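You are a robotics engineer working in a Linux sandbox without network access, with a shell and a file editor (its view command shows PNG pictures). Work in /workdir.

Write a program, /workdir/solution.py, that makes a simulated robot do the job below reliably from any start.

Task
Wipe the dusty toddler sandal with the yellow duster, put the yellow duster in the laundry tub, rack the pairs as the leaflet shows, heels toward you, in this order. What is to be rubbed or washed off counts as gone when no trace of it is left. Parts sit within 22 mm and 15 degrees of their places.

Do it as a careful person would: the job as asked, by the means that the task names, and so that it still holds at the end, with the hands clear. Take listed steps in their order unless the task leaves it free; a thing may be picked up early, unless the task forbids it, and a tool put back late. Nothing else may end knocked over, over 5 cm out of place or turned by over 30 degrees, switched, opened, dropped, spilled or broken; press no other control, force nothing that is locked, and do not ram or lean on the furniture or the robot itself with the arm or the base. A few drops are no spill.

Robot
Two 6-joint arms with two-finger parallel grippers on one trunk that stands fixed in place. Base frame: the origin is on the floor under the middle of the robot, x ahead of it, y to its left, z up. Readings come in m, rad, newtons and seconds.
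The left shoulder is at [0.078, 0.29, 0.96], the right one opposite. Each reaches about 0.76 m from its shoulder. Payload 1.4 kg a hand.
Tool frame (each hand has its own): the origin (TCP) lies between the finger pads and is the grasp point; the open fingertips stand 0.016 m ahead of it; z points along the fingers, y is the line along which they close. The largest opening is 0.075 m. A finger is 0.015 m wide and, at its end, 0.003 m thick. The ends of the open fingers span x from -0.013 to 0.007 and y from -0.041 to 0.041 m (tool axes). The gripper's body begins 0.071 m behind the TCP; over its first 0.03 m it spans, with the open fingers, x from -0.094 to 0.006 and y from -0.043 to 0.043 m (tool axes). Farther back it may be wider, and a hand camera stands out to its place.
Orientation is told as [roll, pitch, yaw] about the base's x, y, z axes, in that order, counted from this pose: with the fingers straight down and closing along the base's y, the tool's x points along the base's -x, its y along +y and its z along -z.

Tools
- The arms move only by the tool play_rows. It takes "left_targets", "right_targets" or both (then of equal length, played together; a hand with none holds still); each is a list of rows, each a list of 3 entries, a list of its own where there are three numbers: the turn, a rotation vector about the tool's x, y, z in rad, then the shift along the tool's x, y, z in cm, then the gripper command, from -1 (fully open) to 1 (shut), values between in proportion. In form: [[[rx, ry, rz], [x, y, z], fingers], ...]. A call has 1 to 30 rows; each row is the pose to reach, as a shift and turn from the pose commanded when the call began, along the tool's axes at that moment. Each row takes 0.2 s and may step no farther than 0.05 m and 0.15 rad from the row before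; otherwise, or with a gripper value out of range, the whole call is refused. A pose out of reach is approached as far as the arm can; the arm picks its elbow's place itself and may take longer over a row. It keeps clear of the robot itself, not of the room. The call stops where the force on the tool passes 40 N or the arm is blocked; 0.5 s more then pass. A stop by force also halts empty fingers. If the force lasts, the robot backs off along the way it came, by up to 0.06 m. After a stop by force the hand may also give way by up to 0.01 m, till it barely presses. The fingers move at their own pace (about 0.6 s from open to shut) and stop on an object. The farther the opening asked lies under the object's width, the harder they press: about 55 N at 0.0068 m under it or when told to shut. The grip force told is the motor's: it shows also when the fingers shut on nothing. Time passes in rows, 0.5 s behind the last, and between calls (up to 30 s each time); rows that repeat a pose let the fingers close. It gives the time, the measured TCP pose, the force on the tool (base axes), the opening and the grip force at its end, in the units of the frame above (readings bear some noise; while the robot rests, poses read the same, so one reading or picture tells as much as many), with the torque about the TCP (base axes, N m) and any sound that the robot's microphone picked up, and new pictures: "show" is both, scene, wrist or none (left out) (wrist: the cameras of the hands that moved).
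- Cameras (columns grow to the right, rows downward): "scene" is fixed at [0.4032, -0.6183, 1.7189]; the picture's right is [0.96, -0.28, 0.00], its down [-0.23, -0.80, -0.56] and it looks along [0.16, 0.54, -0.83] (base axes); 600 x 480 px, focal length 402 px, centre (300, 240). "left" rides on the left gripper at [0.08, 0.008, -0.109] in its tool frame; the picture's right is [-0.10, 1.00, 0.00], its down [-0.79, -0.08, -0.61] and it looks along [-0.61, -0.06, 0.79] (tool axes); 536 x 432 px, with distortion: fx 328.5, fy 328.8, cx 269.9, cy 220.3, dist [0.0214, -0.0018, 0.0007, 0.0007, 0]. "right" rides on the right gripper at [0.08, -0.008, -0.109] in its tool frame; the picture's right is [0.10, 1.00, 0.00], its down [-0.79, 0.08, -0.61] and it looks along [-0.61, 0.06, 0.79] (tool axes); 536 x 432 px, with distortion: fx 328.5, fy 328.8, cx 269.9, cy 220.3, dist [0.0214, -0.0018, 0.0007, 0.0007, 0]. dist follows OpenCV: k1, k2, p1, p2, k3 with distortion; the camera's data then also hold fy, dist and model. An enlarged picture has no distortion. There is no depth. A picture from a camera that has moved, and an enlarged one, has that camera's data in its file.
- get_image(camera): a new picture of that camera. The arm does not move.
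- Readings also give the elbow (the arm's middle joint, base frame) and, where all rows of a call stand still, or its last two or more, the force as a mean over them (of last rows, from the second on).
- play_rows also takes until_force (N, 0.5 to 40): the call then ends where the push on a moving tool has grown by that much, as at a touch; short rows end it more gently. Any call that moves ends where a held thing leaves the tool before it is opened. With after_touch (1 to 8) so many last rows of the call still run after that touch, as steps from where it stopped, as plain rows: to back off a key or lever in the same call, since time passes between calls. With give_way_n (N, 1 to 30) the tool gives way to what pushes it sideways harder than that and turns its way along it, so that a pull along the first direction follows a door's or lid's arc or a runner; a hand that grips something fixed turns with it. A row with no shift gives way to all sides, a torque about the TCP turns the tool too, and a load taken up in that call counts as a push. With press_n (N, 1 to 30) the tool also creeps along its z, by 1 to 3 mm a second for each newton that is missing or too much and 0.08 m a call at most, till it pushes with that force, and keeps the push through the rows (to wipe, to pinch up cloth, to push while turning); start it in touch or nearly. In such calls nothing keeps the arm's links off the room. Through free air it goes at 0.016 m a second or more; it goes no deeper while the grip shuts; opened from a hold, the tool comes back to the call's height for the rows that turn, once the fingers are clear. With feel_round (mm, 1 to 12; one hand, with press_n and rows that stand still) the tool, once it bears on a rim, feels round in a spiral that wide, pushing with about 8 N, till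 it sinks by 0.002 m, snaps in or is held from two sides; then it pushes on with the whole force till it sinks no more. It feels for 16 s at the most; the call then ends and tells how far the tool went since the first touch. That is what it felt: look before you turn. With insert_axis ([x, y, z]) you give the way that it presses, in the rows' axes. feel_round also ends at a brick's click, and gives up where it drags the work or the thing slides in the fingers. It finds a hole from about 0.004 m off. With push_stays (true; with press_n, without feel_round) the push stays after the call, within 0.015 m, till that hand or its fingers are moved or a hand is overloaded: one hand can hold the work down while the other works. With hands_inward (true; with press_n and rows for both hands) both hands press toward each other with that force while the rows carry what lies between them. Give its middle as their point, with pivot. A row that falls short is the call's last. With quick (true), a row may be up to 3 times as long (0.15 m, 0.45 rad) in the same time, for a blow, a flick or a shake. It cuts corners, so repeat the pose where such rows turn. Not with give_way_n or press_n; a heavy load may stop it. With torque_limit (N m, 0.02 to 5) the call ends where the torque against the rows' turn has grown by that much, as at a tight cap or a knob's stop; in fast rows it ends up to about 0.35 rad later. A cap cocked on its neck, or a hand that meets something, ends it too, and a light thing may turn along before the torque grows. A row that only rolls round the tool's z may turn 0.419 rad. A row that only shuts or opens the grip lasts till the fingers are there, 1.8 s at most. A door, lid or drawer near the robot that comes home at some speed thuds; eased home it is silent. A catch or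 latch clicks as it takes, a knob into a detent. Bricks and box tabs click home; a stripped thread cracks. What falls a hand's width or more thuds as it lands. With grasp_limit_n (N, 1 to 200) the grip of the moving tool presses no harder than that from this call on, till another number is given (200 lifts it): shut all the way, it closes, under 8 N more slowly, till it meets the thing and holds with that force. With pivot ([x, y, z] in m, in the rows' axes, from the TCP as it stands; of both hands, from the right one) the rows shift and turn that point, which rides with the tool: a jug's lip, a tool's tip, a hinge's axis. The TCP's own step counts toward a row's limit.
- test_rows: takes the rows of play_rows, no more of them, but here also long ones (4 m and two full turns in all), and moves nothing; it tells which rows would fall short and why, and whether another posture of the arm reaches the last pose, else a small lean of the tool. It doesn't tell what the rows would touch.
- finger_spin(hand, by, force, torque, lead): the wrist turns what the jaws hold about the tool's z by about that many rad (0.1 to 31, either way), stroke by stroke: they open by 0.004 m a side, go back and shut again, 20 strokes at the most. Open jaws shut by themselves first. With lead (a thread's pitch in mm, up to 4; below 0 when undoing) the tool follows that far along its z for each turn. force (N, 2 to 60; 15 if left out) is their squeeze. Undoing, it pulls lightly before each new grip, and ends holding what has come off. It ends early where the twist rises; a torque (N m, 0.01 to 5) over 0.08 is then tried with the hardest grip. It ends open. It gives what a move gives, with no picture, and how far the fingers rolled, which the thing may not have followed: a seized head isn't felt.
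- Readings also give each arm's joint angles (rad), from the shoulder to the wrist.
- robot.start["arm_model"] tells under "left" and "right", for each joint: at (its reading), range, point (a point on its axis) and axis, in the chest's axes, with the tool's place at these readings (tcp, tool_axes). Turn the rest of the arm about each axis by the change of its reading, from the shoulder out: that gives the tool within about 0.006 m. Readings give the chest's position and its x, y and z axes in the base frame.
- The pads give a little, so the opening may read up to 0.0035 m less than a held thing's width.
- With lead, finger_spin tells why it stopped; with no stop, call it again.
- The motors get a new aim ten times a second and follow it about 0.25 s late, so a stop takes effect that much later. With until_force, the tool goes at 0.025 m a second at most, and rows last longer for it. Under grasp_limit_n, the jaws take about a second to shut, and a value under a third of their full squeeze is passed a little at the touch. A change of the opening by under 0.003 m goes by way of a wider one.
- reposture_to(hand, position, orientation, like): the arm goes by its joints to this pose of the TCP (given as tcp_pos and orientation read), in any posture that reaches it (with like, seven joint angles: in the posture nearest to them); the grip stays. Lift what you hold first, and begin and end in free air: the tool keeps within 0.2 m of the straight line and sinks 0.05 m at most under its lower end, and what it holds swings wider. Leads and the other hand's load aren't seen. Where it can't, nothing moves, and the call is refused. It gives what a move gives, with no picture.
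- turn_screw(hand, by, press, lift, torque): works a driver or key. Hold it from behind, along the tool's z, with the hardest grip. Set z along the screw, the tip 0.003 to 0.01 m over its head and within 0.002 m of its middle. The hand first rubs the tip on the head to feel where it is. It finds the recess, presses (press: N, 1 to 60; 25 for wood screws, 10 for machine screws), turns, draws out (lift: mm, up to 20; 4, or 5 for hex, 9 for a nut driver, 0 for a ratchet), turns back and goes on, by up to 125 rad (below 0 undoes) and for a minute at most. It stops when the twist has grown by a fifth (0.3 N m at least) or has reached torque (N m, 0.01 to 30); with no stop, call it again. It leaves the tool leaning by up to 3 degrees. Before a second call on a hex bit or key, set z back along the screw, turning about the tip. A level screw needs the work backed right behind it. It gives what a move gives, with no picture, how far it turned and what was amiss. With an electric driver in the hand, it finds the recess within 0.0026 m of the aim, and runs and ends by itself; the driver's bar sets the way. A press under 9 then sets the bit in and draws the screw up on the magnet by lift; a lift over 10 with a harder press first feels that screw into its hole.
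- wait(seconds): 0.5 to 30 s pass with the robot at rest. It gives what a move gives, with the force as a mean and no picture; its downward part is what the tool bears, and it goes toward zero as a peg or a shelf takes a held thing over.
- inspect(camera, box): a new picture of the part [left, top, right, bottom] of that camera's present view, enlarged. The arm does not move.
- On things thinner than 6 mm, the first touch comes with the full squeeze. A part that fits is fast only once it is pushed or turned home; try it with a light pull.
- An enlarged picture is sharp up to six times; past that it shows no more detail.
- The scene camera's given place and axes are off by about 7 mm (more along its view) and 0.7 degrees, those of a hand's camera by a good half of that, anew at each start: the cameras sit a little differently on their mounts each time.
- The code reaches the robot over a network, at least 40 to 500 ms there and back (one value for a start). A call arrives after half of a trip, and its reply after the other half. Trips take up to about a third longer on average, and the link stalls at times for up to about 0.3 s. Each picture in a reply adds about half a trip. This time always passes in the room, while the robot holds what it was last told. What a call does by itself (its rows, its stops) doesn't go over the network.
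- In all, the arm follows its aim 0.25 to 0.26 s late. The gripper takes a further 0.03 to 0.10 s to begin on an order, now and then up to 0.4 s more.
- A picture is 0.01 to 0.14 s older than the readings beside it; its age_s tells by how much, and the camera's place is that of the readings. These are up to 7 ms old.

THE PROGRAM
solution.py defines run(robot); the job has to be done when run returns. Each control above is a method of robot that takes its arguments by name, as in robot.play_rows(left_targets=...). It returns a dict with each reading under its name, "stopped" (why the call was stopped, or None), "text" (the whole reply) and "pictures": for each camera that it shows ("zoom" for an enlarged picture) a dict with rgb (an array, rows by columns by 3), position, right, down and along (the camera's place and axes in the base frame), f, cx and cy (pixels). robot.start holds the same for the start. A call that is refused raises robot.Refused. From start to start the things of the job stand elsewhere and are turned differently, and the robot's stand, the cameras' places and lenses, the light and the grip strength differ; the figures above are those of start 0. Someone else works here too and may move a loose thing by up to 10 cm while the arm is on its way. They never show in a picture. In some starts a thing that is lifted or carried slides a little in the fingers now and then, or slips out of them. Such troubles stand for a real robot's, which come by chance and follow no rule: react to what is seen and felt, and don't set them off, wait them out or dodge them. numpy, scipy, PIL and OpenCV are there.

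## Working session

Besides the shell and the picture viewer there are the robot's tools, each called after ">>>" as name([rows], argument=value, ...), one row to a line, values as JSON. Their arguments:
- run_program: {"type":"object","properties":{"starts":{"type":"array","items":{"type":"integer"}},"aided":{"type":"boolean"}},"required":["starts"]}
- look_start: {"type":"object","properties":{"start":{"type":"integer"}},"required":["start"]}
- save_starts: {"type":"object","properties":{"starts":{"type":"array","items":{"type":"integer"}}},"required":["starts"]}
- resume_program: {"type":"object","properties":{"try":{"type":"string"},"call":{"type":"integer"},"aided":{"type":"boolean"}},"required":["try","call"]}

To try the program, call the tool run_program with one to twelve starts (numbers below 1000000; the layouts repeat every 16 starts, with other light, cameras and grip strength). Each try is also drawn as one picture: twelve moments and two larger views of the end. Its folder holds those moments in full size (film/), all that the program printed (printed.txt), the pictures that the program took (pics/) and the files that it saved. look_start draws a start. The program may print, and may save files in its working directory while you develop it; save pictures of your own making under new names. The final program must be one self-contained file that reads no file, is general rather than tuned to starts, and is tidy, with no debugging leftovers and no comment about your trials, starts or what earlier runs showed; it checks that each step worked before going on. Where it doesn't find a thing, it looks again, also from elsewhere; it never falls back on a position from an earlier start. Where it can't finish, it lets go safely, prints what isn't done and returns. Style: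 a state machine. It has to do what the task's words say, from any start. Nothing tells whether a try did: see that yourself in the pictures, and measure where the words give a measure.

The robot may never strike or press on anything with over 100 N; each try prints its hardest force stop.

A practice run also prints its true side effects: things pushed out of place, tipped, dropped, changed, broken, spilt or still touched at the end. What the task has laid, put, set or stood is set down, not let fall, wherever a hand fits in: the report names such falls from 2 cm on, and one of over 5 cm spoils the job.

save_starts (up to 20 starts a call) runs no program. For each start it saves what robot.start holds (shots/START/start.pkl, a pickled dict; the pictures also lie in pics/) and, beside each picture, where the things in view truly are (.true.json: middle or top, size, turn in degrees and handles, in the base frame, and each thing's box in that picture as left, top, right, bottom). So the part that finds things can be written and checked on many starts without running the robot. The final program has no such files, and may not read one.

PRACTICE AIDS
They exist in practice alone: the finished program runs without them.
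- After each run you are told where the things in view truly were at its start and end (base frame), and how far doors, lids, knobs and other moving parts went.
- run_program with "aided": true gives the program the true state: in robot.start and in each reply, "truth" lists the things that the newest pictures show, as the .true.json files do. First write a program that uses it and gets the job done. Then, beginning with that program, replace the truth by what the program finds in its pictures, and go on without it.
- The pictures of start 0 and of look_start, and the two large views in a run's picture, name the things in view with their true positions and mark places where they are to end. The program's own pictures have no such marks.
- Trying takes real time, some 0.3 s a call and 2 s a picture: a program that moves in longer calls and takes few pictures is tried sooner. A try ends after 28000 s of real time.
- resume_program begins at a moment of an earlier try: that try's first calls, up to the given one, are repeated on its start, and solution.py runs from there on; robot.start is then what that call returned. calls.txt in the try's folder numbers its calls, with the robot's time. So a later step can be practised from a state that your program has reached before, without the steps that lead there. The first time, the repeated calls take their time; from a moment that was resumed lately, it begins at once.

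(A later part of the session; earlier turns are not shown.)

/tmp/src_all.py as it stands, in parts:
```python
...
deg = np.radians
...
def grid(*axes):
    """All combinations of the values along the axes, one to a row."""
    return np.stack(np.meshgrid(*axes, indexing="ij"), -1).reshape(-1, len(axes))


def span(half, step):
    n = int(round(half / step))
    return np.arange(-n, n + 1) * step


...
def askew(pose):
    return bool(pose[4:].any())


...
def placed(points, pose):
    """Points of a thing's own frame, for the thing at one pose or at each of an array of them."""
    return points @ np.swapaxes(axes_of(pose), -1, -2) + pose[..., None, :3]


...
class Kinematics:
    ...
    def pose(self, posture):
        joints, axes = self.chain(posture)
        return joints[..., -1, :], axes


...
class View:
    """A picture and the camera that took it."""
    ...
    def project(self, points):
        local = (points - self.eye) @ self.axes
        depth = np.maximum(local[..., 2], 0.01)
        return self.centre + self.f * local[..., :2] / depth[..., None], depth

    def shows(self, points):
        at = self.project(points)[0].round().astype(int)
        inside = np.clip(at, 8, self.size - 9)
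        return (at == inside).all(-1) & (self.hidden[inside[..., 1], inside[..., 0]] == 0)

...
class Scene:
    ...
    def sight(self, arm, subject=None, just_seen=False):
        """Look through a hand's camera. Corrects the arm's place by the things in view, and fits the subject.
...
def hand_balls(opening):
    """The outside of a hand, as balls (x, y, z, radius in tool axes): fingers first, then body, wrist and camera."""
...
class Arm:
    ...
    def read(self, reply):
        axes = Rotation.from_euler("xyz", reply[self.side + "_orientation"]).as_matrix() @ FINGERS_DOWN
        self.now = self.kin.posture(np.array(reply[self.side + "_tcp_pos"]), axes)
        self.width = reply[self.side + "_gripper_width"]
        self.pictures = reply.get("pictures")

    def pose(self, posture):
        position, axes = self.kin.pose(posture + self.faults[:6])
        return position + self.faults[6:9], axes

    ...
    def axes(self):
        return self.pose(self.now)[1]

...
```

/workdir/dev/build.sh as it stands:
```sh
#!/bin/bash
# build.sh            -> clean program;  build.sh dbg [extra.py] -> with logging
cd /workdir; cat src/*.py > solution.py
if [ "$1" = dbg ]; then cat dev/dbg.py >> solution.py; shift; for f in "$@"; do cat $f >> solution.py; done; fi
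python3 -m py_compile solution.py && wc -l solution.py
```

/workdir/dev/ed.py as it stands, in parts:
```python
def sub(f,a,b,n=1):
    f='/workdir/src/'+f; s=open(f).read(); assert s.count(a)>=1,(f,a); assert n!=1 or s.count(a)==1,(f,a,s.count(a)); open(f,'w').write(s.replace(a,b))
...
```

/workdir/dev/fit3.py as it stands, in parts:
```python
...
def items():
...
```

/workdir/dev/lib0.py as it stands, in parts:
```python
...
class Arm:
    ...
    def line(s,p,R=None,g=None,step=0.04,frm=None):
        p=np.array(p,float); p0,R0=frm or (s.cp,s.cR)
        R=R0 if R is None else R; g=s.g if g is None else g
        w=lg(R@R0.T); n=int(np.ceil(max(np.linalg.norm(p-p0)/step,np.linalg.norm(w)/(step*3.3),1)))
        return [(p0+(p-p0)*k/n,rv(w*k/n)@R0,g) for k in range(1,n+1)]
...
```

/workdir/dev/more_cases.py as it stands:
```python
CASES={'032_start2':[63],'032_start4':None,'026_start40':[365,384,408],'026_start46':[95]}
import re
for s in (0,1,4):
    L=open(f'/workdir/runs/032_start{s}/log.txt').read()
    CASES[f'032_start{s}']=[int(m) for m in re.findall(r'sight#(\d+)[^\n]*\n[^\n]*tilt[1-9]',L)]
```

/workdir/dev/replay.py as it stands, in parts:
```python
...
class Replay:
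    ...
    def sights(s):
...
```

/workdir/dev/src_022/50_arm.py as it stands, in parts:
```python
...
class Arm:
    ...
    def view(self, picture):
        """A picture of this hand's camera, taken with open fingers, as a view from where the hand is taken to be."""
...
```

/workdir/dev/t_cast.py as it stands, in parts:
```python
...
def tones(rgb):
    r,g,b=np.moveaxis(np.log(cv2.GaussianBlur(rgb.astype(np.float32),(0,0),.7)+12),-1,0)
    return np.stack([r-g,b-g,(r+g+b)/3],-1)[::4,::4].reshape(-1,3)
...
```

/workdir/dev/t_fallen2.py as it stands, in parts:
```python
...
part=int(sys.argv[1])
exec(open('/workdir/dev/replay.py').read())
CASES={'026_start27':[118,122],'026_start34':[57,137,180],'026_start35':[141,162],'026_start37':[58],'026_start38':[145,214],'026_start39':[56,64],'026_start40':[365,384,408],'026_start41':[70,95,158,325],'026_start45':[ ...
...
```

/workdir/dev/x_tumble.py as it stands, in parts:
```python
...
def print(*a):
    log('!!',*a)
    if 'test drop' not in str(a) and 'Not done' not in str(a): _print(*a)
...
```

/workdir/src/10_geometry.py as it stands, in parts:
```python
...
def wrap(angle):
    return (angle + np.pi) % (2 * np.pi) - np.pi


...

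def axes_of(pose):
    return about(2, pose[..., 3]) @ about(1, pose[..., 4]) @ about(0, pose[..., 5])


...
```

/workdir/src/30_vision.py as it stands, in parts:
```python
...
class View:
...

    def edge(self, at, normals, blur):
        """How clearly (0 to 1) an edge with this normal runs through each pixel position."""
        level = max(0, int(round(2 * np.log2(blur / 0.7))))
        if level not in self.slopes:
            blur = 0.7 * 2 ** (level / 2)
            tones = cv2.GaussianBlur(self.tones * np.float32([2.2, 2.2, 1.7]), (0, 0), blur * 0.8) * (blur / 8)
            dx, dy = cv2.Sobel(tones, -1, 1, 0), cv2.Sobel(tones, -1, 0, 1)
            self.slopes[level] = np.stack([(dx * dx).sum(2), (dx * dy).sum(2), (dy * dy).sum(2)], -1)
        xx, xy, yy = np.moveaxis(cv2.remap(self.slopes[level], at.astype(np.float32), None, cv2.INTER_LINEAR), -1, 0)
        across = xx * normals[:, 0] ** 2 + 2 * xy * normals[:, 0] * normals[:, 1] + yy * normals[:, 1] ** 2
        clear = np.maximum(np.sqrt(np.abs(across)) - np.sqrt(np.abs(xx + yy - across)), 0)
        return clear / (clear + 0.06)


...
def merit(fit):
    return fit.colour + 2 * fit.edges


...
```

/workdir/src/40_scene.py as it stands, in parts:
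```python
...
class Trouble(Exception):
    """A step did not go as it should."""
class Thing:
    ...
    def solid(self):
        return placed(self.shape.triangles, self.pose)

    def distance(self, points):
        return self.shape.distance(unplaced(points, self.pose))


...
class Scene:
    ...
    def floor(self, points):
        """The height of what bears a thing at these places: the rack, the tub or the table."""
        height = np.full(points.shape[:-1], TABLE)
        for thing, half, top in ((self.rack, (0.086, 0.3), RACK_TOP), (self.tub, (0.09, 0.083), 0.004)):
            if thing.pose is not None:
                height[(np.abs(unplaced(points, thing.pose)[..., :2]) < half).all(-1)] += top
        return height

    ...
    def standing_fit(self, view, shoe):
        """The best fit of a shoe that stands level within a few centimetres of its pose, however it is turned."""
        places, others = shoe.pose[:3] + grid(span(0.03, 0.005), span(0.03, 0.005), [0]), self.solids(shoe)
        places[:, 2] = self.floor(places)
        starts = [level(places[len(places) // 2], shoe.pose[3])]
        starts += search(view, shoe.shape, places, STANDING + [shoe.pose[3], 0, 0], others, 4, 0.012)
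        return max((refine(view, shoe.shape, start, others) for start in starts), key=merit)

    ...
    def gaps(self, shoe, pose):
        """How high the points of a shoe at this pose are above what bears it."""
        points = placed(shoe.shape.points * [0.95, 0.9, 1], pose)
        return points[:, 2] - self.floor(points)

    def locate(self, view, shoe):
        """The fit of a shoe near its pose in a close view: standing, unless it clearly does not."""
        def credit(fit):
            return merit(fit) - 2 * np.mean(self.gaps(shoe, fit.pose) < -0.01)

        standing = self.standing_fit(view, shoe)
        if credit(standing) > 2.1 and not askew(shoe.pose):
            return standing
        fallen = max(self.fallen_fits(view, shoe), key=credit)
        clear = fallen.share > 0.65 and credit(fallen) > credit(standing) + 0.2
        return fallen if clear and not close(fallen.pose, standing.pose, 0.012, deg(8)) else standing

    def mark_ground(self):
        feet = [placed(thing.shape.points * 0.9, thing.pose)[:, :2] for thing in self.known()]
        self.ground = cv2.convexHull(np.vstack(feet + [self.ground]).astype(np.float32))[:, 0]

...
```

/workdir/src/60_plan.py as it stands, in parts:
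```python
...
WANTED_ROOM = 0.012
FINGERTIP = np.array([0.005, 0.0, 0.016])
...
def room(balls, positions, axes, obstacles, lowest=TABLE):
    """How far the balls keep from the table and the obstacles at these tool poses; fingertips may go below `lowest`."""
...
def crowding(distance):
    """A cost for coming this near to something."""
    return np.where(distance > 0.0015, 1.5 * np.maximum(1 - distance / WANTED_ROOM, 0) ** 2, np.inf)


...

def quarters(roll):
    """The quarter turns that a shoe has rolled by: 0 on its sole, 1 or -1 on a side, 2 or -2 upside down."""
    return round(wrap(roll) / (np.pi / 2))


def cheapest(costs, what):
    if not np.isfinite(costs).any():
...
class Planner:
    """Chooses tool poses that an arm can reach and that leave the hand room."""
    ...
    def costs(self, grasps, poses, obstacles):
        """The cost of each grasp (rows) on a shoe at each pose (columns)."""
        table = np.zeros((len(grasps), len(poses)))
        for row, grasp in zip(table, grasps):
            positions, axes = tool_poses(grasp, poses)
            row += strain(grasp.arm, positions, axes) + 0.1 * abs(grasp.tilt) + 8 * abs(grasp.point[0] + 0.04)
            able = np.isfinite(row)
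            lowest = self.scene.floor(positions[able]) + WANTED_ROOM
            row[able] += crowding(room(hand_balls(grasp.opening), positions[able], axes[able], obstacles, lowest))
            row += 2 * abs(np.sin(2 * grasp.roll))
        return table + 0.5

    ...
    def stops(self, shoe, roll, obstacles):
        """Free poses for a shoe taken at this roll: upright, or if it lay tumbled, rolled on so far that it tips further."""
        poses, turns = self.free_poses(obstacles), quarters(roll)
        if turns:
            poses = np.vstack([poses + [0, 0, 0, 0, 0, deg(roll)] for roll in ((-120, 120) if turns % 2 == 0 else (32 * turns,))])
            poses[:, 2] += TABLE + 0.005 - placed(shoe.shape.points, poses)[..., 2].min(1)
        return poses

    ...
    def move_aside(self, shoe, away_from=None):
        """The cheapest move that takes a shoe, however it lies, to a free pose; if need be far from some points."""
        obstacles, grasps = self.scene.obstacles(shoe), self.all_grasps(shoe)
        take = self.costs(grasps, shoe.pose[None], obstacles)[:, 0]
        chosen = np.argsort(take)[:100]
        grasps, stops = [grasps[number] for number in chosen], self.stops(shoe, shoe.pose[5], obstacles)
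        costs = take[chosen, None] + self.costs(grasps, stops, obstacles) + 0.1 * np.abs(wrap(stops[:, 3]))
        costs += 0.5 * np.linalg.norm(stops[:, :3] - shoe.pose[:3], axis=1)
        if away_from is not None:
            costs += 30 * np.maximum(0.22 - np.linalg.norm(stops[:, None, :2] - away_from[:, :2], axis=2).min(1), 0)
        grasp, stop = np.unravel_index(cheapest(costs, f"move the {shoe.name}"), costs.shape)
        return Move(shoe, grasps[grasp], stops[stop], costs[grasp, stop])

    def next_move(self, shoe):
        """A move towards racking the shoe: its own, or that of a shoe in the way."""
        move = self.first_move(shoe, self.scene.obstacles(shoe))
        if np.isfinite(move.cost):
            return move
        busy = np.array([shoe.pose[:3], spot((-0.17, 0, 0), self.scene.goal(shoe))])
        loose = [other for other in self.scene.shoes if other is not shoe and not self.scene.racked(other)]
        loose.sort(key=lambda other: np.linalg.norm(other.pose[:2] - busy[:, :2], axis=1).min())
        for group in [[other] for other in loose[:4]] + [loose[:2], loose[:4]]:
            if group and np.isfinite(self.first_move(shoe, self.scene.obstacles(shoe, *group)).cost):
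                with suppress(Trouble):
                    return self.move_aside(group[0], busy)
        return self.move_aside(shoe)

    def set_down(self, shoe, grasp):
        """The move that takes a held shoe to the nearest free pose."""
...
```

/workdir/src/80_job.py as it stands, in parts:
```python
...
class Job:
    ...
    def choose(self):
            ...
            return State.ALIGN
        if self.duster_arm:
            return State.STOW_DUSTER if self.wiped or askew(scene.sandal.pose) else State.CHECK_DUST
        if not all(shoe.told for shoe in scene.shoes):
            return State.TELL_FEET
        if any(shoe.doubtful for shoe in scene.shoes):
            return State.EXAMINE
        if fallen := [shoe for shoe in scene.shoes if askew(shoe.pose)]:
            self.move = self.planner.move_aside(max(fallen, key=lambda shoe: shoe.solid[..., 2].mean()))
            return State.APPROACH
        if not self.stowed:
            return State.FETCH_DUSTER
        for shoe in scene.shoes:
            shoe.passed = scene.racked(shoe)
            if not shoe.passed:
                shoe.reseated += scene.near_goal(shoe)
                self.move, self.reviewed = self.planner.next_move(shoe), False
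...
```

View /workdir/dev/a.png

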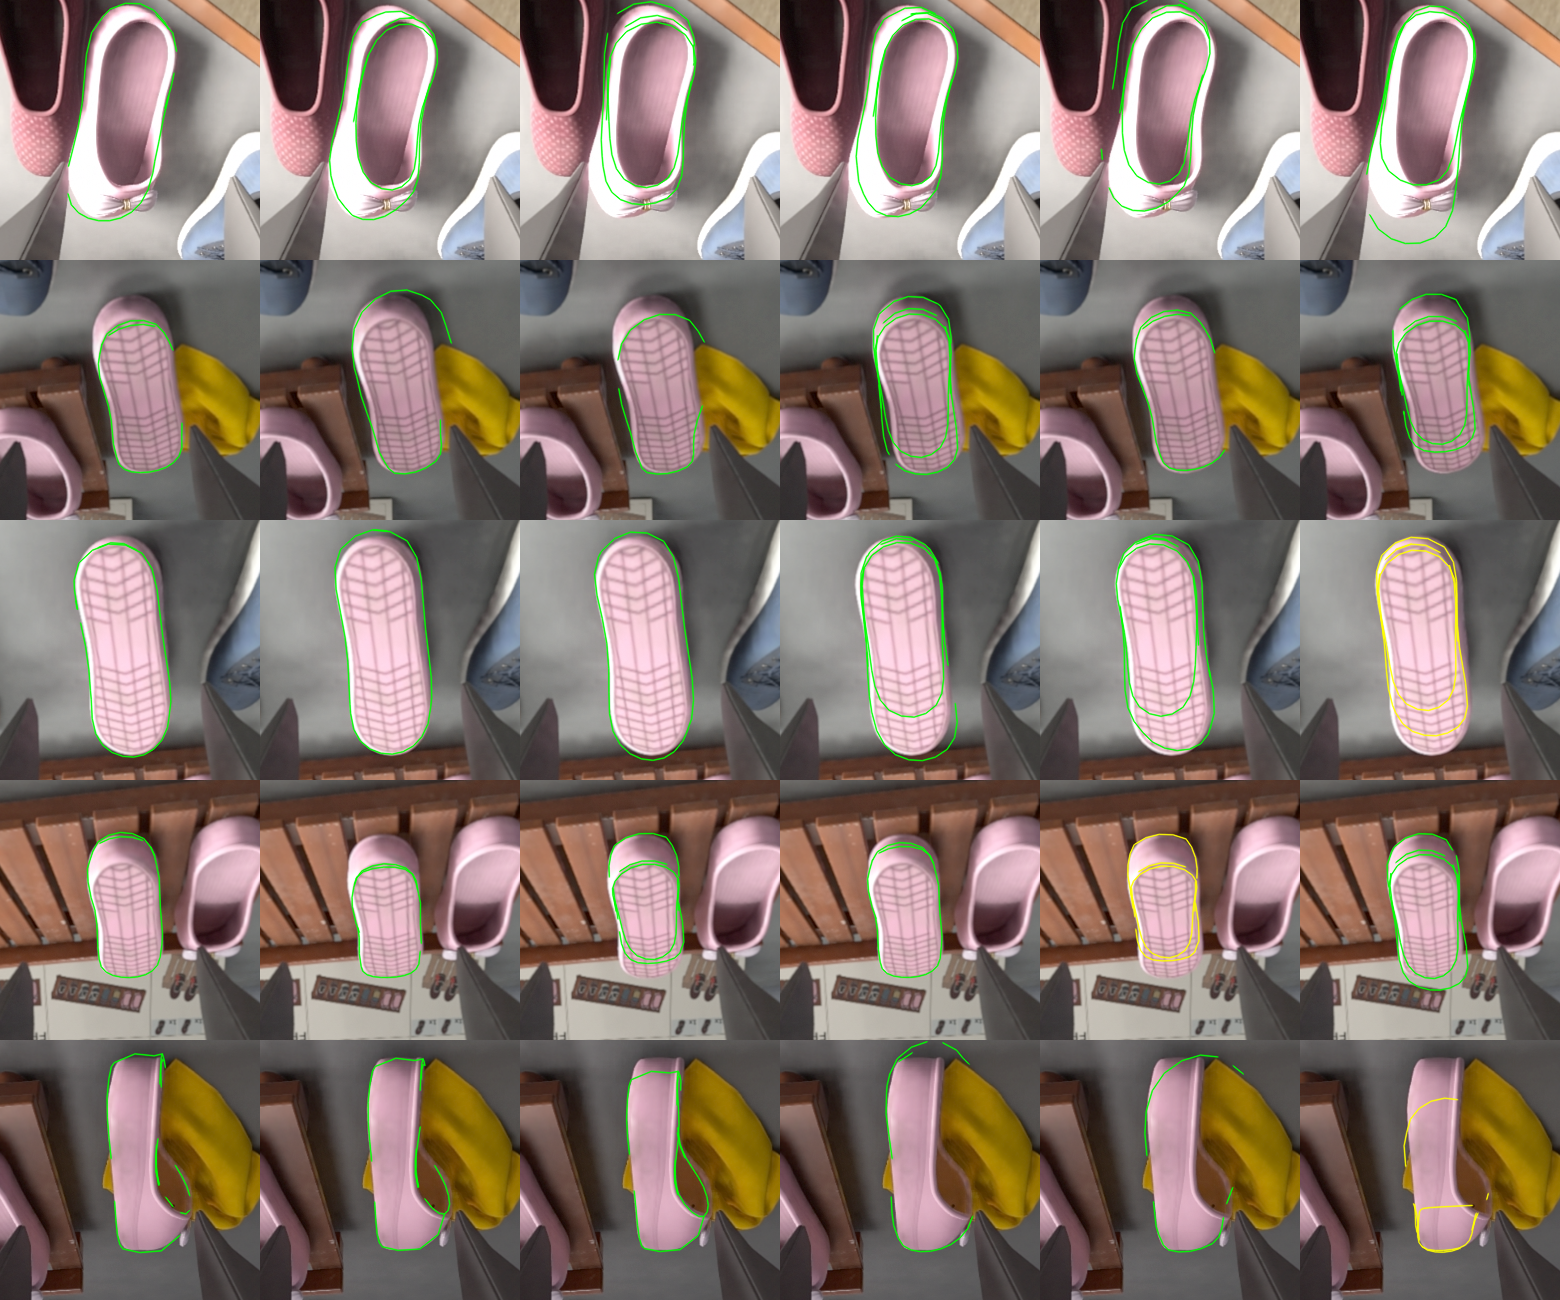

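```bash
cd /workdir; grep -B6 "did not get round" runs/032_start3/log.txt runs/032_start5/log.txt | cut -c1-230; sed -n '/APPROACH right sandal right tilt-24/,/found right sandal true/p' runs/032_start4/log.txt | grep -v sight# | cut -c1-200
cat > /tmp/tread.py <<'E'
exec(open('/workdir/dev/replay.py').read())
import re
CASES={'032_start2':[63],'026_start40':[365,384,408],'032_start4':[95,99,121,125],'032_start3':None,'032_start5':None,'032_start1':None}
for run,ns in CASES.items():
    R=Replay('/workdir/runs/'+run); c,s,P=rec('/workdir/runs/'+run)
    for n,st,arm,sub_ in R.sights():
        if sub_ is None or ns and n not in ns or not ns and ('clog' not in sub_.name or st=='PICK'): continue
        v,fits=R.scene.sight(arm,sub_); pose=fits[sub_].pose
        if not askew(pose): pose=pose+[0,0,.045,0,0,np.pi]
        pts=placed(grid(span(.04,.001),span(.012,.001),[0]),pose); at=v.project(pts[v.shows(pts)])[0].round().astype(int)
        bh=cv2.morphologyEx(v.tones[...,2].copy(),cv2.MORPH_BLACKHAT,np.ones((7,7)))[at[:,1],at[:,0]]
        print(run,n,sub_.name,np.degrees(fits[sub_].pose[4:]).round(),[round(float((bh>t).mean()),2) for t in (.03,.05,.08,.12)])
E
python3 /tmp/tread.py
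```

```text
runs/032_start3/log.txt-   sight#69 left q[5, -16, 1, 7] w[-15, -12, 0] inn[-1, 0, 0, 4, -2, 0] rra:2.4/0.6 ttu:2.2/0.6 rsa:0.0/0.0 rtr:2.0/1.0 lsl:2.1/1.0 rsl:1.8/0.8 lsa:2.2/1.0
runs/032_start3/log.txt-     left sandal moved[-1, 0] 0  true[497, -127, 740] 3 tilt0 d[-6, -12] -0
runs/032_start3/log.txt-   sight#71 left q[6, -16, 2, 6] w[-15, -12, 0] inn[1, 1, 0, 5, -2, 0] rra:2.6/0.4 ttu:2.2/0.6 rtr:2.1/0.9 lsl:2.1/0.8 rsl:0.0/0.0 lsa:2.1/1.0
runs/032_start3/log.txt-     left sandal moved[-1, 0] -0  true[497, -127, 740] 3 tilt0 d[-7, -12] -0
runs/032_start3/log.txt-   settle left [-1, 1, -2]->[-1, 1, -2] calls..72
runs/032_start3/log.txt-   settle left [-1, 5, 12]->[-2, 4, 11] calls..75
runs/032_start3/log.txt:!! CHOOSE: the fingers did not get round the left sandal
--
runs/032_start5/log.txt-   sight#45 left q[10, 15, -3, 22] w[-7, 8, 1] inn[0, -1, 1, 1, -1, -1] rra:2.6/0.3 rcl:2.3/1.0 rsa:2.3/0.4 rsl:2.3/0.9 lsa:2.2/1.0
runs/032_start5/log.txt-     left sandal moved[0, 0] -0  true[515, 106, 740] 9 tilt0 d[-9, 12] 1
runs/032_start5/log.txt-   sight#47 left q[11, 14, -4, 23] w[-7, 9, 1] inn[0, 0, 0, 0, 0, 4] rra:2.4/0.3 rcl:2.4/0.8 ltr:2.0/0.4 rsl:2.3/0.8 lsa:2.0/1.0
runs/032_start5/log.txt-     left sandal moved[1, 1] 1  true[515, 106, 740] 9 tilt0 d[-8, 12] 2
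runs/032_start5/log.txt-   settle left [-2, -2, -1]->[-2, -2, -1] calls..48
runs/032_start5/log.txt-   settle left [2, -6, 14]->[1, -5, 12] calls..51
runs/032_start5/log.txt:!! CHOOSE: the fingers did not get round the left sandal
97 t312 APPROACH right sandal right tilt-24 st-0.04 roll180 f0 -> [552, -106, 781] 330 cost1.42
     right sandal moved[-3, -2] 2 [ -0. 179.] true[548, -87, 738] 87 tilt149 d[7, 7] -172
99 t327 PICK 
     right sandal moved[0, 0] 0 [ -0. 179.] true[548, -87, 738] 87 tilt149 d[7, 7] -172
   settle right [-1, -1, -1]->[-1, -1, -1] calls..102
   settle right [1, -1, 7]->[-1, 0, 1] calls..104
   grip#105 right right sandal w0.0463 at[552, -41, 776]
105 t345 PLACE 
   settle right [-1, -1, -6]->[1, 1, 1] calls..109
   settle right [2, 1, 0]->[2, 1, 0] calls..110
   touch -2 free-2 lag[1, 0, 7] calls..115
   release#117 right w0.0463 at[526, -77, 776] moved[1, 1, 7]
118 t364 EXAMINE 
     right sandal moved[15, 35] -4 [-14. 175.] true[570, -83, 736] 143 tilt160 d[-3, 12] -177
121 t369 SURVEY 
   TILT [('toddler sandal', 160, [570, -83, 759])]
123 t369 CHOOSE 
123 t369 APPROACH right sandal right tilt18 st-0.02 roll180 f0 -> [532, -126, 782] 15 cost1.84
     right sandal moved[2, -1] -2 [-15. 172.] true[570, -83, 736] 143 tilt160 d[-1, 11] -179
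125 t380 PICK 
     right sandal moved[0, 0] -0 [-15. 172.] true[570, -83, 736] 143 tilt160 d[-2, 11] -179
   settle right [-17, -10, -11]->[-15, -9, -3] calls..130
   settle right [-15, -9, 0]->[-5, -1, -2] calls..133
   grip#134 right right sandal w0.0478 at[550, -64, 768]
134 t400 PLACE 
   settle right [-3, 0, -5]->[0, 1, -1] calls..137
   settle right [0, 1, 0]->[0, 1, 0] calls..138
   touch -4 free-2 lag[0, 1, 8] calls..143
   release#145 right w0.0475 at[518, -138, 774] moved[1, -3, 8]
146 t419 EXAMINE 
     right sandal moved[-45, -51] -49 [28.  1.] true[492, -214, 740] -27 tilt0 d[-5, 37] -7
!! EXAMINE: the right sandal is not where it was
149 t424 RECOVER 
150 t432 SURVEY 
   doubt ['left slip-on 2.5/1.0->0.2/1.0 3']
152 t432 CHOOSE 
152 t432 SEARCH 
   found right sandal true[492, -214, 740] -27 tilt0 d[0, 7] -0
032_start2 63 right clog [  3. 176.] [0.05, 0.02, 0.01, 0.0]
026_start40 365 right clog [ -5. 179.] [0.59, 0.51, 0.43, 0.33]
026_start40 384 right clog [0. 0.] [0.49, 0.44, 0.36, 0.26]
026_start40 408 right clog [-13. 185.] [0.56, 0.5, 0.4, 0.23]
032_start4 95 right sandal [  1. 176.] [0.47, 0.44, 0.41, 0.36]
032_start4 99 right sandal [ -0. 179.] [0.49, 0.46, 0.42, 0.36]
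032_start4 121 right sandal [-14. 175.] [0.48, 0.44, 0.4, 0.35]
032_start4 125 right sandal [-15. 172.] [0.47, 0.43, 0.39, 0.35]
032_start3 27 right clog [0. 0.] [0.12, 0.08, 0.05, 0.04]
032_start3 41 left clog [0. 0.] [0.13, 0.08, 0.07, 0.06]
032_start3 86 left clog [0. 0.] [0.14, 0.1, 0.06, 0.05]
032_start3 88 left clog [0. 0.] [0.14, 0.09, 0.06, 0.06]
032_start3 104 left clog [0. 0.] [0.14, 0.11, 0.1, 0.08]
032_start5 27 right clog [0. 0.] [0.14, 0.09, 0.06, 0.04]
032_start5 41 left clog [0. 0.] [0.13, 0.09, 0.07, 0.06]
032_start5 108 right clog [0. 0.] [0.13, 0.1, 0.07, 0.05]
032_start5 110 right clog [0. 0.] [0.19, 0.14, 0.11, 0.08]
032_start5 127 right clog [0. 0.] [0.13, 0.1, 0.08, 0.06]
032_start1 27 left clog [0. 0.] [0.15, 0.09, 0.06, 0.05]
032_start1 41 right clog [0. 0.] [0.19, 0.13, 0.08, 0.06]
032_start1 45 left clog [0. 0.] [0.15, 0.1, 0.06, 0.05]
032_start1 47 left clog [0. 0.] [0.21, 0.16, 0.12, 0.08]
032_start1 63 left clog [0. 0.] [0.15, 0.11, 0.09, 0.08]
```

```bash
cd /workdir; python3 - <<'E'
exec(open('dev/ed.py').read())
sub('60_plan.py','''def quarters(roll):
    """The quarter turns that a shoe has rolled by: 0 on its sole, 1 or -1 on a side, 2 or -2 upside down."""
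    return round(wrap(roll) / (np.pi / 2))


''','')
sub('10_geometry.py','''def axes_of(pose):''','''def quarters(roll):
    """The quarter turns that a shoe has rolled by: 0 on its sole, 1 or -1 on a side, 2 or -2 upside down."""
    return round(wrap(roll) / (np.pi / 2))


def axes_of(pose):''')
sub('30_vision.py','''    def edge(self, at, normals, blur):''','''    def lined(self, points):
        """The share of these points at which the picture shows a fine dark line."""
        at = self.project(points[self.shows(points)])[0].round().astype(int)
        lines = cv2.morphologyEx(self.tones[..., 2].copy(), cv2.MORPH_BLACKHAT, np.ones((7, 7))) > 0.05
        return lines[at[:, 1], at[:, 0]].sum() / max(len(at), 1)

    def edge(self, at, normals, blur):''')
sub('40_scene.py','''        """The fit of a shoe near its pose in a close view: standing, unless it clearly does not."""
        def credit(fit):
            return merit(fit) - 2 * np.mean(self.gaps(shoe, fit.pose) < -0.01)

        standing = self.standing_fit(view, shoe)
        if credit(standing) > 2.1 and not askew(shoe.pose):
''','''        """The fit of a shoe near its pose in a close view: standing, unless it clearly does not."""
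        def tread(fit):
            return view.lined(placed(grid(np.arange(-0.05, 0.005, 0.001), span(0.012, 0.001), [0.01]), fit.pose)) - 0.3

        def credit(fit):
            upturned = abs(quarters(fit.pose[5])) == 2
            return merit(fit) - 2 * np.mean(self.gaps(shoe, fit.pose) < -0.01) + (tread(fit) if upturned else 0.0)

        standing = self.standing_fit(view, shoe)
        if credit(standing) > 2.1 and tread(standing) < 0 and not askew(shoe.pose):
''')
sub('60_plan.py','''            able = np.isfinite(row)
            lowest = self.scene.floor(positions[able]) + WANTED_ROOM
            row[able] += crowding(room(hand_balls(grasp.opening), positions[able], axes[able], obstacles, lowest))
            row += 2 * abs(np.sin(2 * grasp.roll))
''','''            floor = self.scene.floor(positions)
            row[positions[:, 2] + FINGERTIP[2] * axes[:, 2, 2] - grasp.opening / 2 * np.abs(axes[:, 2, 1]) < floor - 0.004] = np.inf
            able = np.isfinite(row)
            row[able] += crowding(room(hand_balls(grasp.opening), positions[able], axes[able], obstacles, floor[able] + WANTED_ROOM))
            row += 2 * abs(np.sin(2 * grasp.roll))
''')
sub('60_plan.py','''            poses = np.vstack([poses + [0, 0, 0, 0, 0, deg(roll)] for roll in ((-120, 120) if turns % 2 == 0 else (32 * turns,))])
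''','''            rolls = deg([32 * turns] if turns % 2 else [-120, -105, 105, 120])
            poses = np.vstack([poses + [0, 0, 0, 0, 0, roll] for roll in rolls])
''')
sub('60_plan.py','''        costs += 0.5 * np.linalg.norm(stops[:, :3] - shoe.pose[:3], axis=1)
''','''        costs += 0.5 * np.linalg.norm(stops[:, :3] - shoe.pose[:3], axis=1) + 3 * np.abs(stops[:, 5])
''')
sub('60_plan.py','''    def next_move(self, shoe):''','''    def free_up(self, shoe):
        """The move that takes a shoe to a free pose or, if the fingers have no room at it, one of its neighbours."""
        for other in sorted(self.scene.shoes, key=lambda other: other.distance(shoe.solid[:, 0]).min())[:4]:
            with suppress(Trouble):
                return self.move_aside(other, None if other is shoe else shoe.pose[None])
        raise Trouble(f"there is no way to get at the {shoe.name}")

    def next_move(self, shoe):''')
sub('60_plan.py','''        return self.move_aside(shoe)

    def set_down''','''        return self.free_up(shoe)

    def set_down''')
sub('60_plan.py','''sorted(self.scene.shoes, key=lambda other: other.distance(shoe.solid[:, 0]).min())[:4]''','''sorted(self.scene.shoes, key=lambda other: other.distance(shoe.solid[:, 0]).mean())[:4]''')
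sub('80_job.py','self.planner.move_aside(max(fallen','self.planner.free_up(max(fallen')
E
cat > /tmp/tread2.py <<'E'
exec(open('/workdir/dev/replay.py').read())
import re,time
CASES={'032_start2':[63],'026_start40':[365,384,408],'032_start4':[95,99,121,125],'032_start3':None}
for run,ns in CASES.items():
    R=Replay('/workdir/runs/'+run)
    for n,st,arm,sub_ in R.sights():
        if sub_ is None or ns and n not in ns or st=='PICK': continue
        t=time.time(); v,fits=R.scene.sight(arm,sub_); pose=fits[sub_].pose
        print(run,n,sub_.name,np.degrees(pose[4:]).round(),'%.2f'%merit(fits[sub_]),'tread %.2f'%v.lined(placed(grid(np.arange(-0.05, 0.005, 0.001), span(0.012, 0.001), [0.01]), pose)),'%.1fs'%(time.time()-t))
        if run=='032_start2':
            sub_.pose=pose; R.scene.mark_ground(); t=time.time()
            m=Planner(R.scene,list(R.arms.values()) if isinstance(R.arms,dict) else R.arms).free_up(sub_); print(m.shoe.name,m.grasp[1:],m.target,m.cost,time.time()-t)
E
python3 /tmp/tread2.py
```

```text
032_start2 63 right clog [ -2. -26.] 2.09 tread 0.03 5.1s
right clog ((0.0, 0, 0.025), 0.07100000000000001, np.float64(0.7330382858376184), np.float64(0.0), 0.0) [ 0.4961 -0.2796  0.74    0.2618  0.      0.    ] 2.806576036846401 2.087404489517212
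026_start40 365 right clog [ 10. 193.] 2.16 tread 0.54 4.0s
026_start40 384 right clog [-13. 184.] 2.44 tread 0.37 4.5s
026_start40 408 right clog [-13. 185.] 2.52 tread 0.48 4.6s
032_start4 95 right sandal [  1. 176.] 2.42 tread 0.44 3.8s
032_start4 99 right sandal [ -0. 179.] 2.49 tread 0.46 4.3s
032_start4 121 right sandal [-14. 175.] 2.45 tread 0.42 4.7s
032_start4 125 right sandal [-15. 172.] 2.55 tread 0.42 4.4s
032_start3 25 left trainer [0. 0.] 1.73 tread 0.08 4.7s
032_start3 27 right clog [0. 0.] 2.22 tread 0.00 1.2s
032_start3 29 right sandal [0. 0.] 2.04 tread 0.10 4.7s
032_start3 31 right slip-on [0. 0.] 2.04 tread 0.15 4.8s
032_start3 33 left sandal [0. 0.] 2.12 tread 0.00 1.6s
032_start3 36 right trainer [0. 0.] 1.59 tread 0.08 4.8s
032_start3 38 left slip-on [0. 0.] 2.42 tread 0.11 0.9s
032_start3 41 left clog [0. 0.] 2.33 tread 0.00 0.9s
032_start3 46 left slip-on [0. 0.] 2.32 tread 0.14 1.0s
032_start3 48 left slip-on [0. 0.] 1.97 tread 0.06 3.9s
032_start3 64 left slip-on [0. 0.] 2.63 tread 0.10 1.0s
032_start3 69 left sandal [0. 0.] 2.21 tread 0.00 1.7s
032_start3 71 left sandal [0. 0.] 2.14 tread 0.00 1.4s
032_start3 81 left sandal [0. 0.] 2.10 tread 0.00 1.1s
032_start3 86 left clog [0. 0.] 2.32 tread 0.00 1.0s
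032_start3 88 left clog [0. 0.] 2.35 tread 0.01 0.8s
032_start3 104 left clog [0. 0.] 2.48 tread 0.00 1.0s
032_start3 108 left trainer [0. 0.] 1.63 tread 0.10 5.1s
032_start3 110 left trainer [0. 0.] 1.90 tread 0.07 4.7s
032_start3 126 left trainer [0. 0.] 2.20 tread 0.08 1.3s
```

```bash
cd /workdir
dev/build.sh dbg
```

```text
2034 solution.py
```

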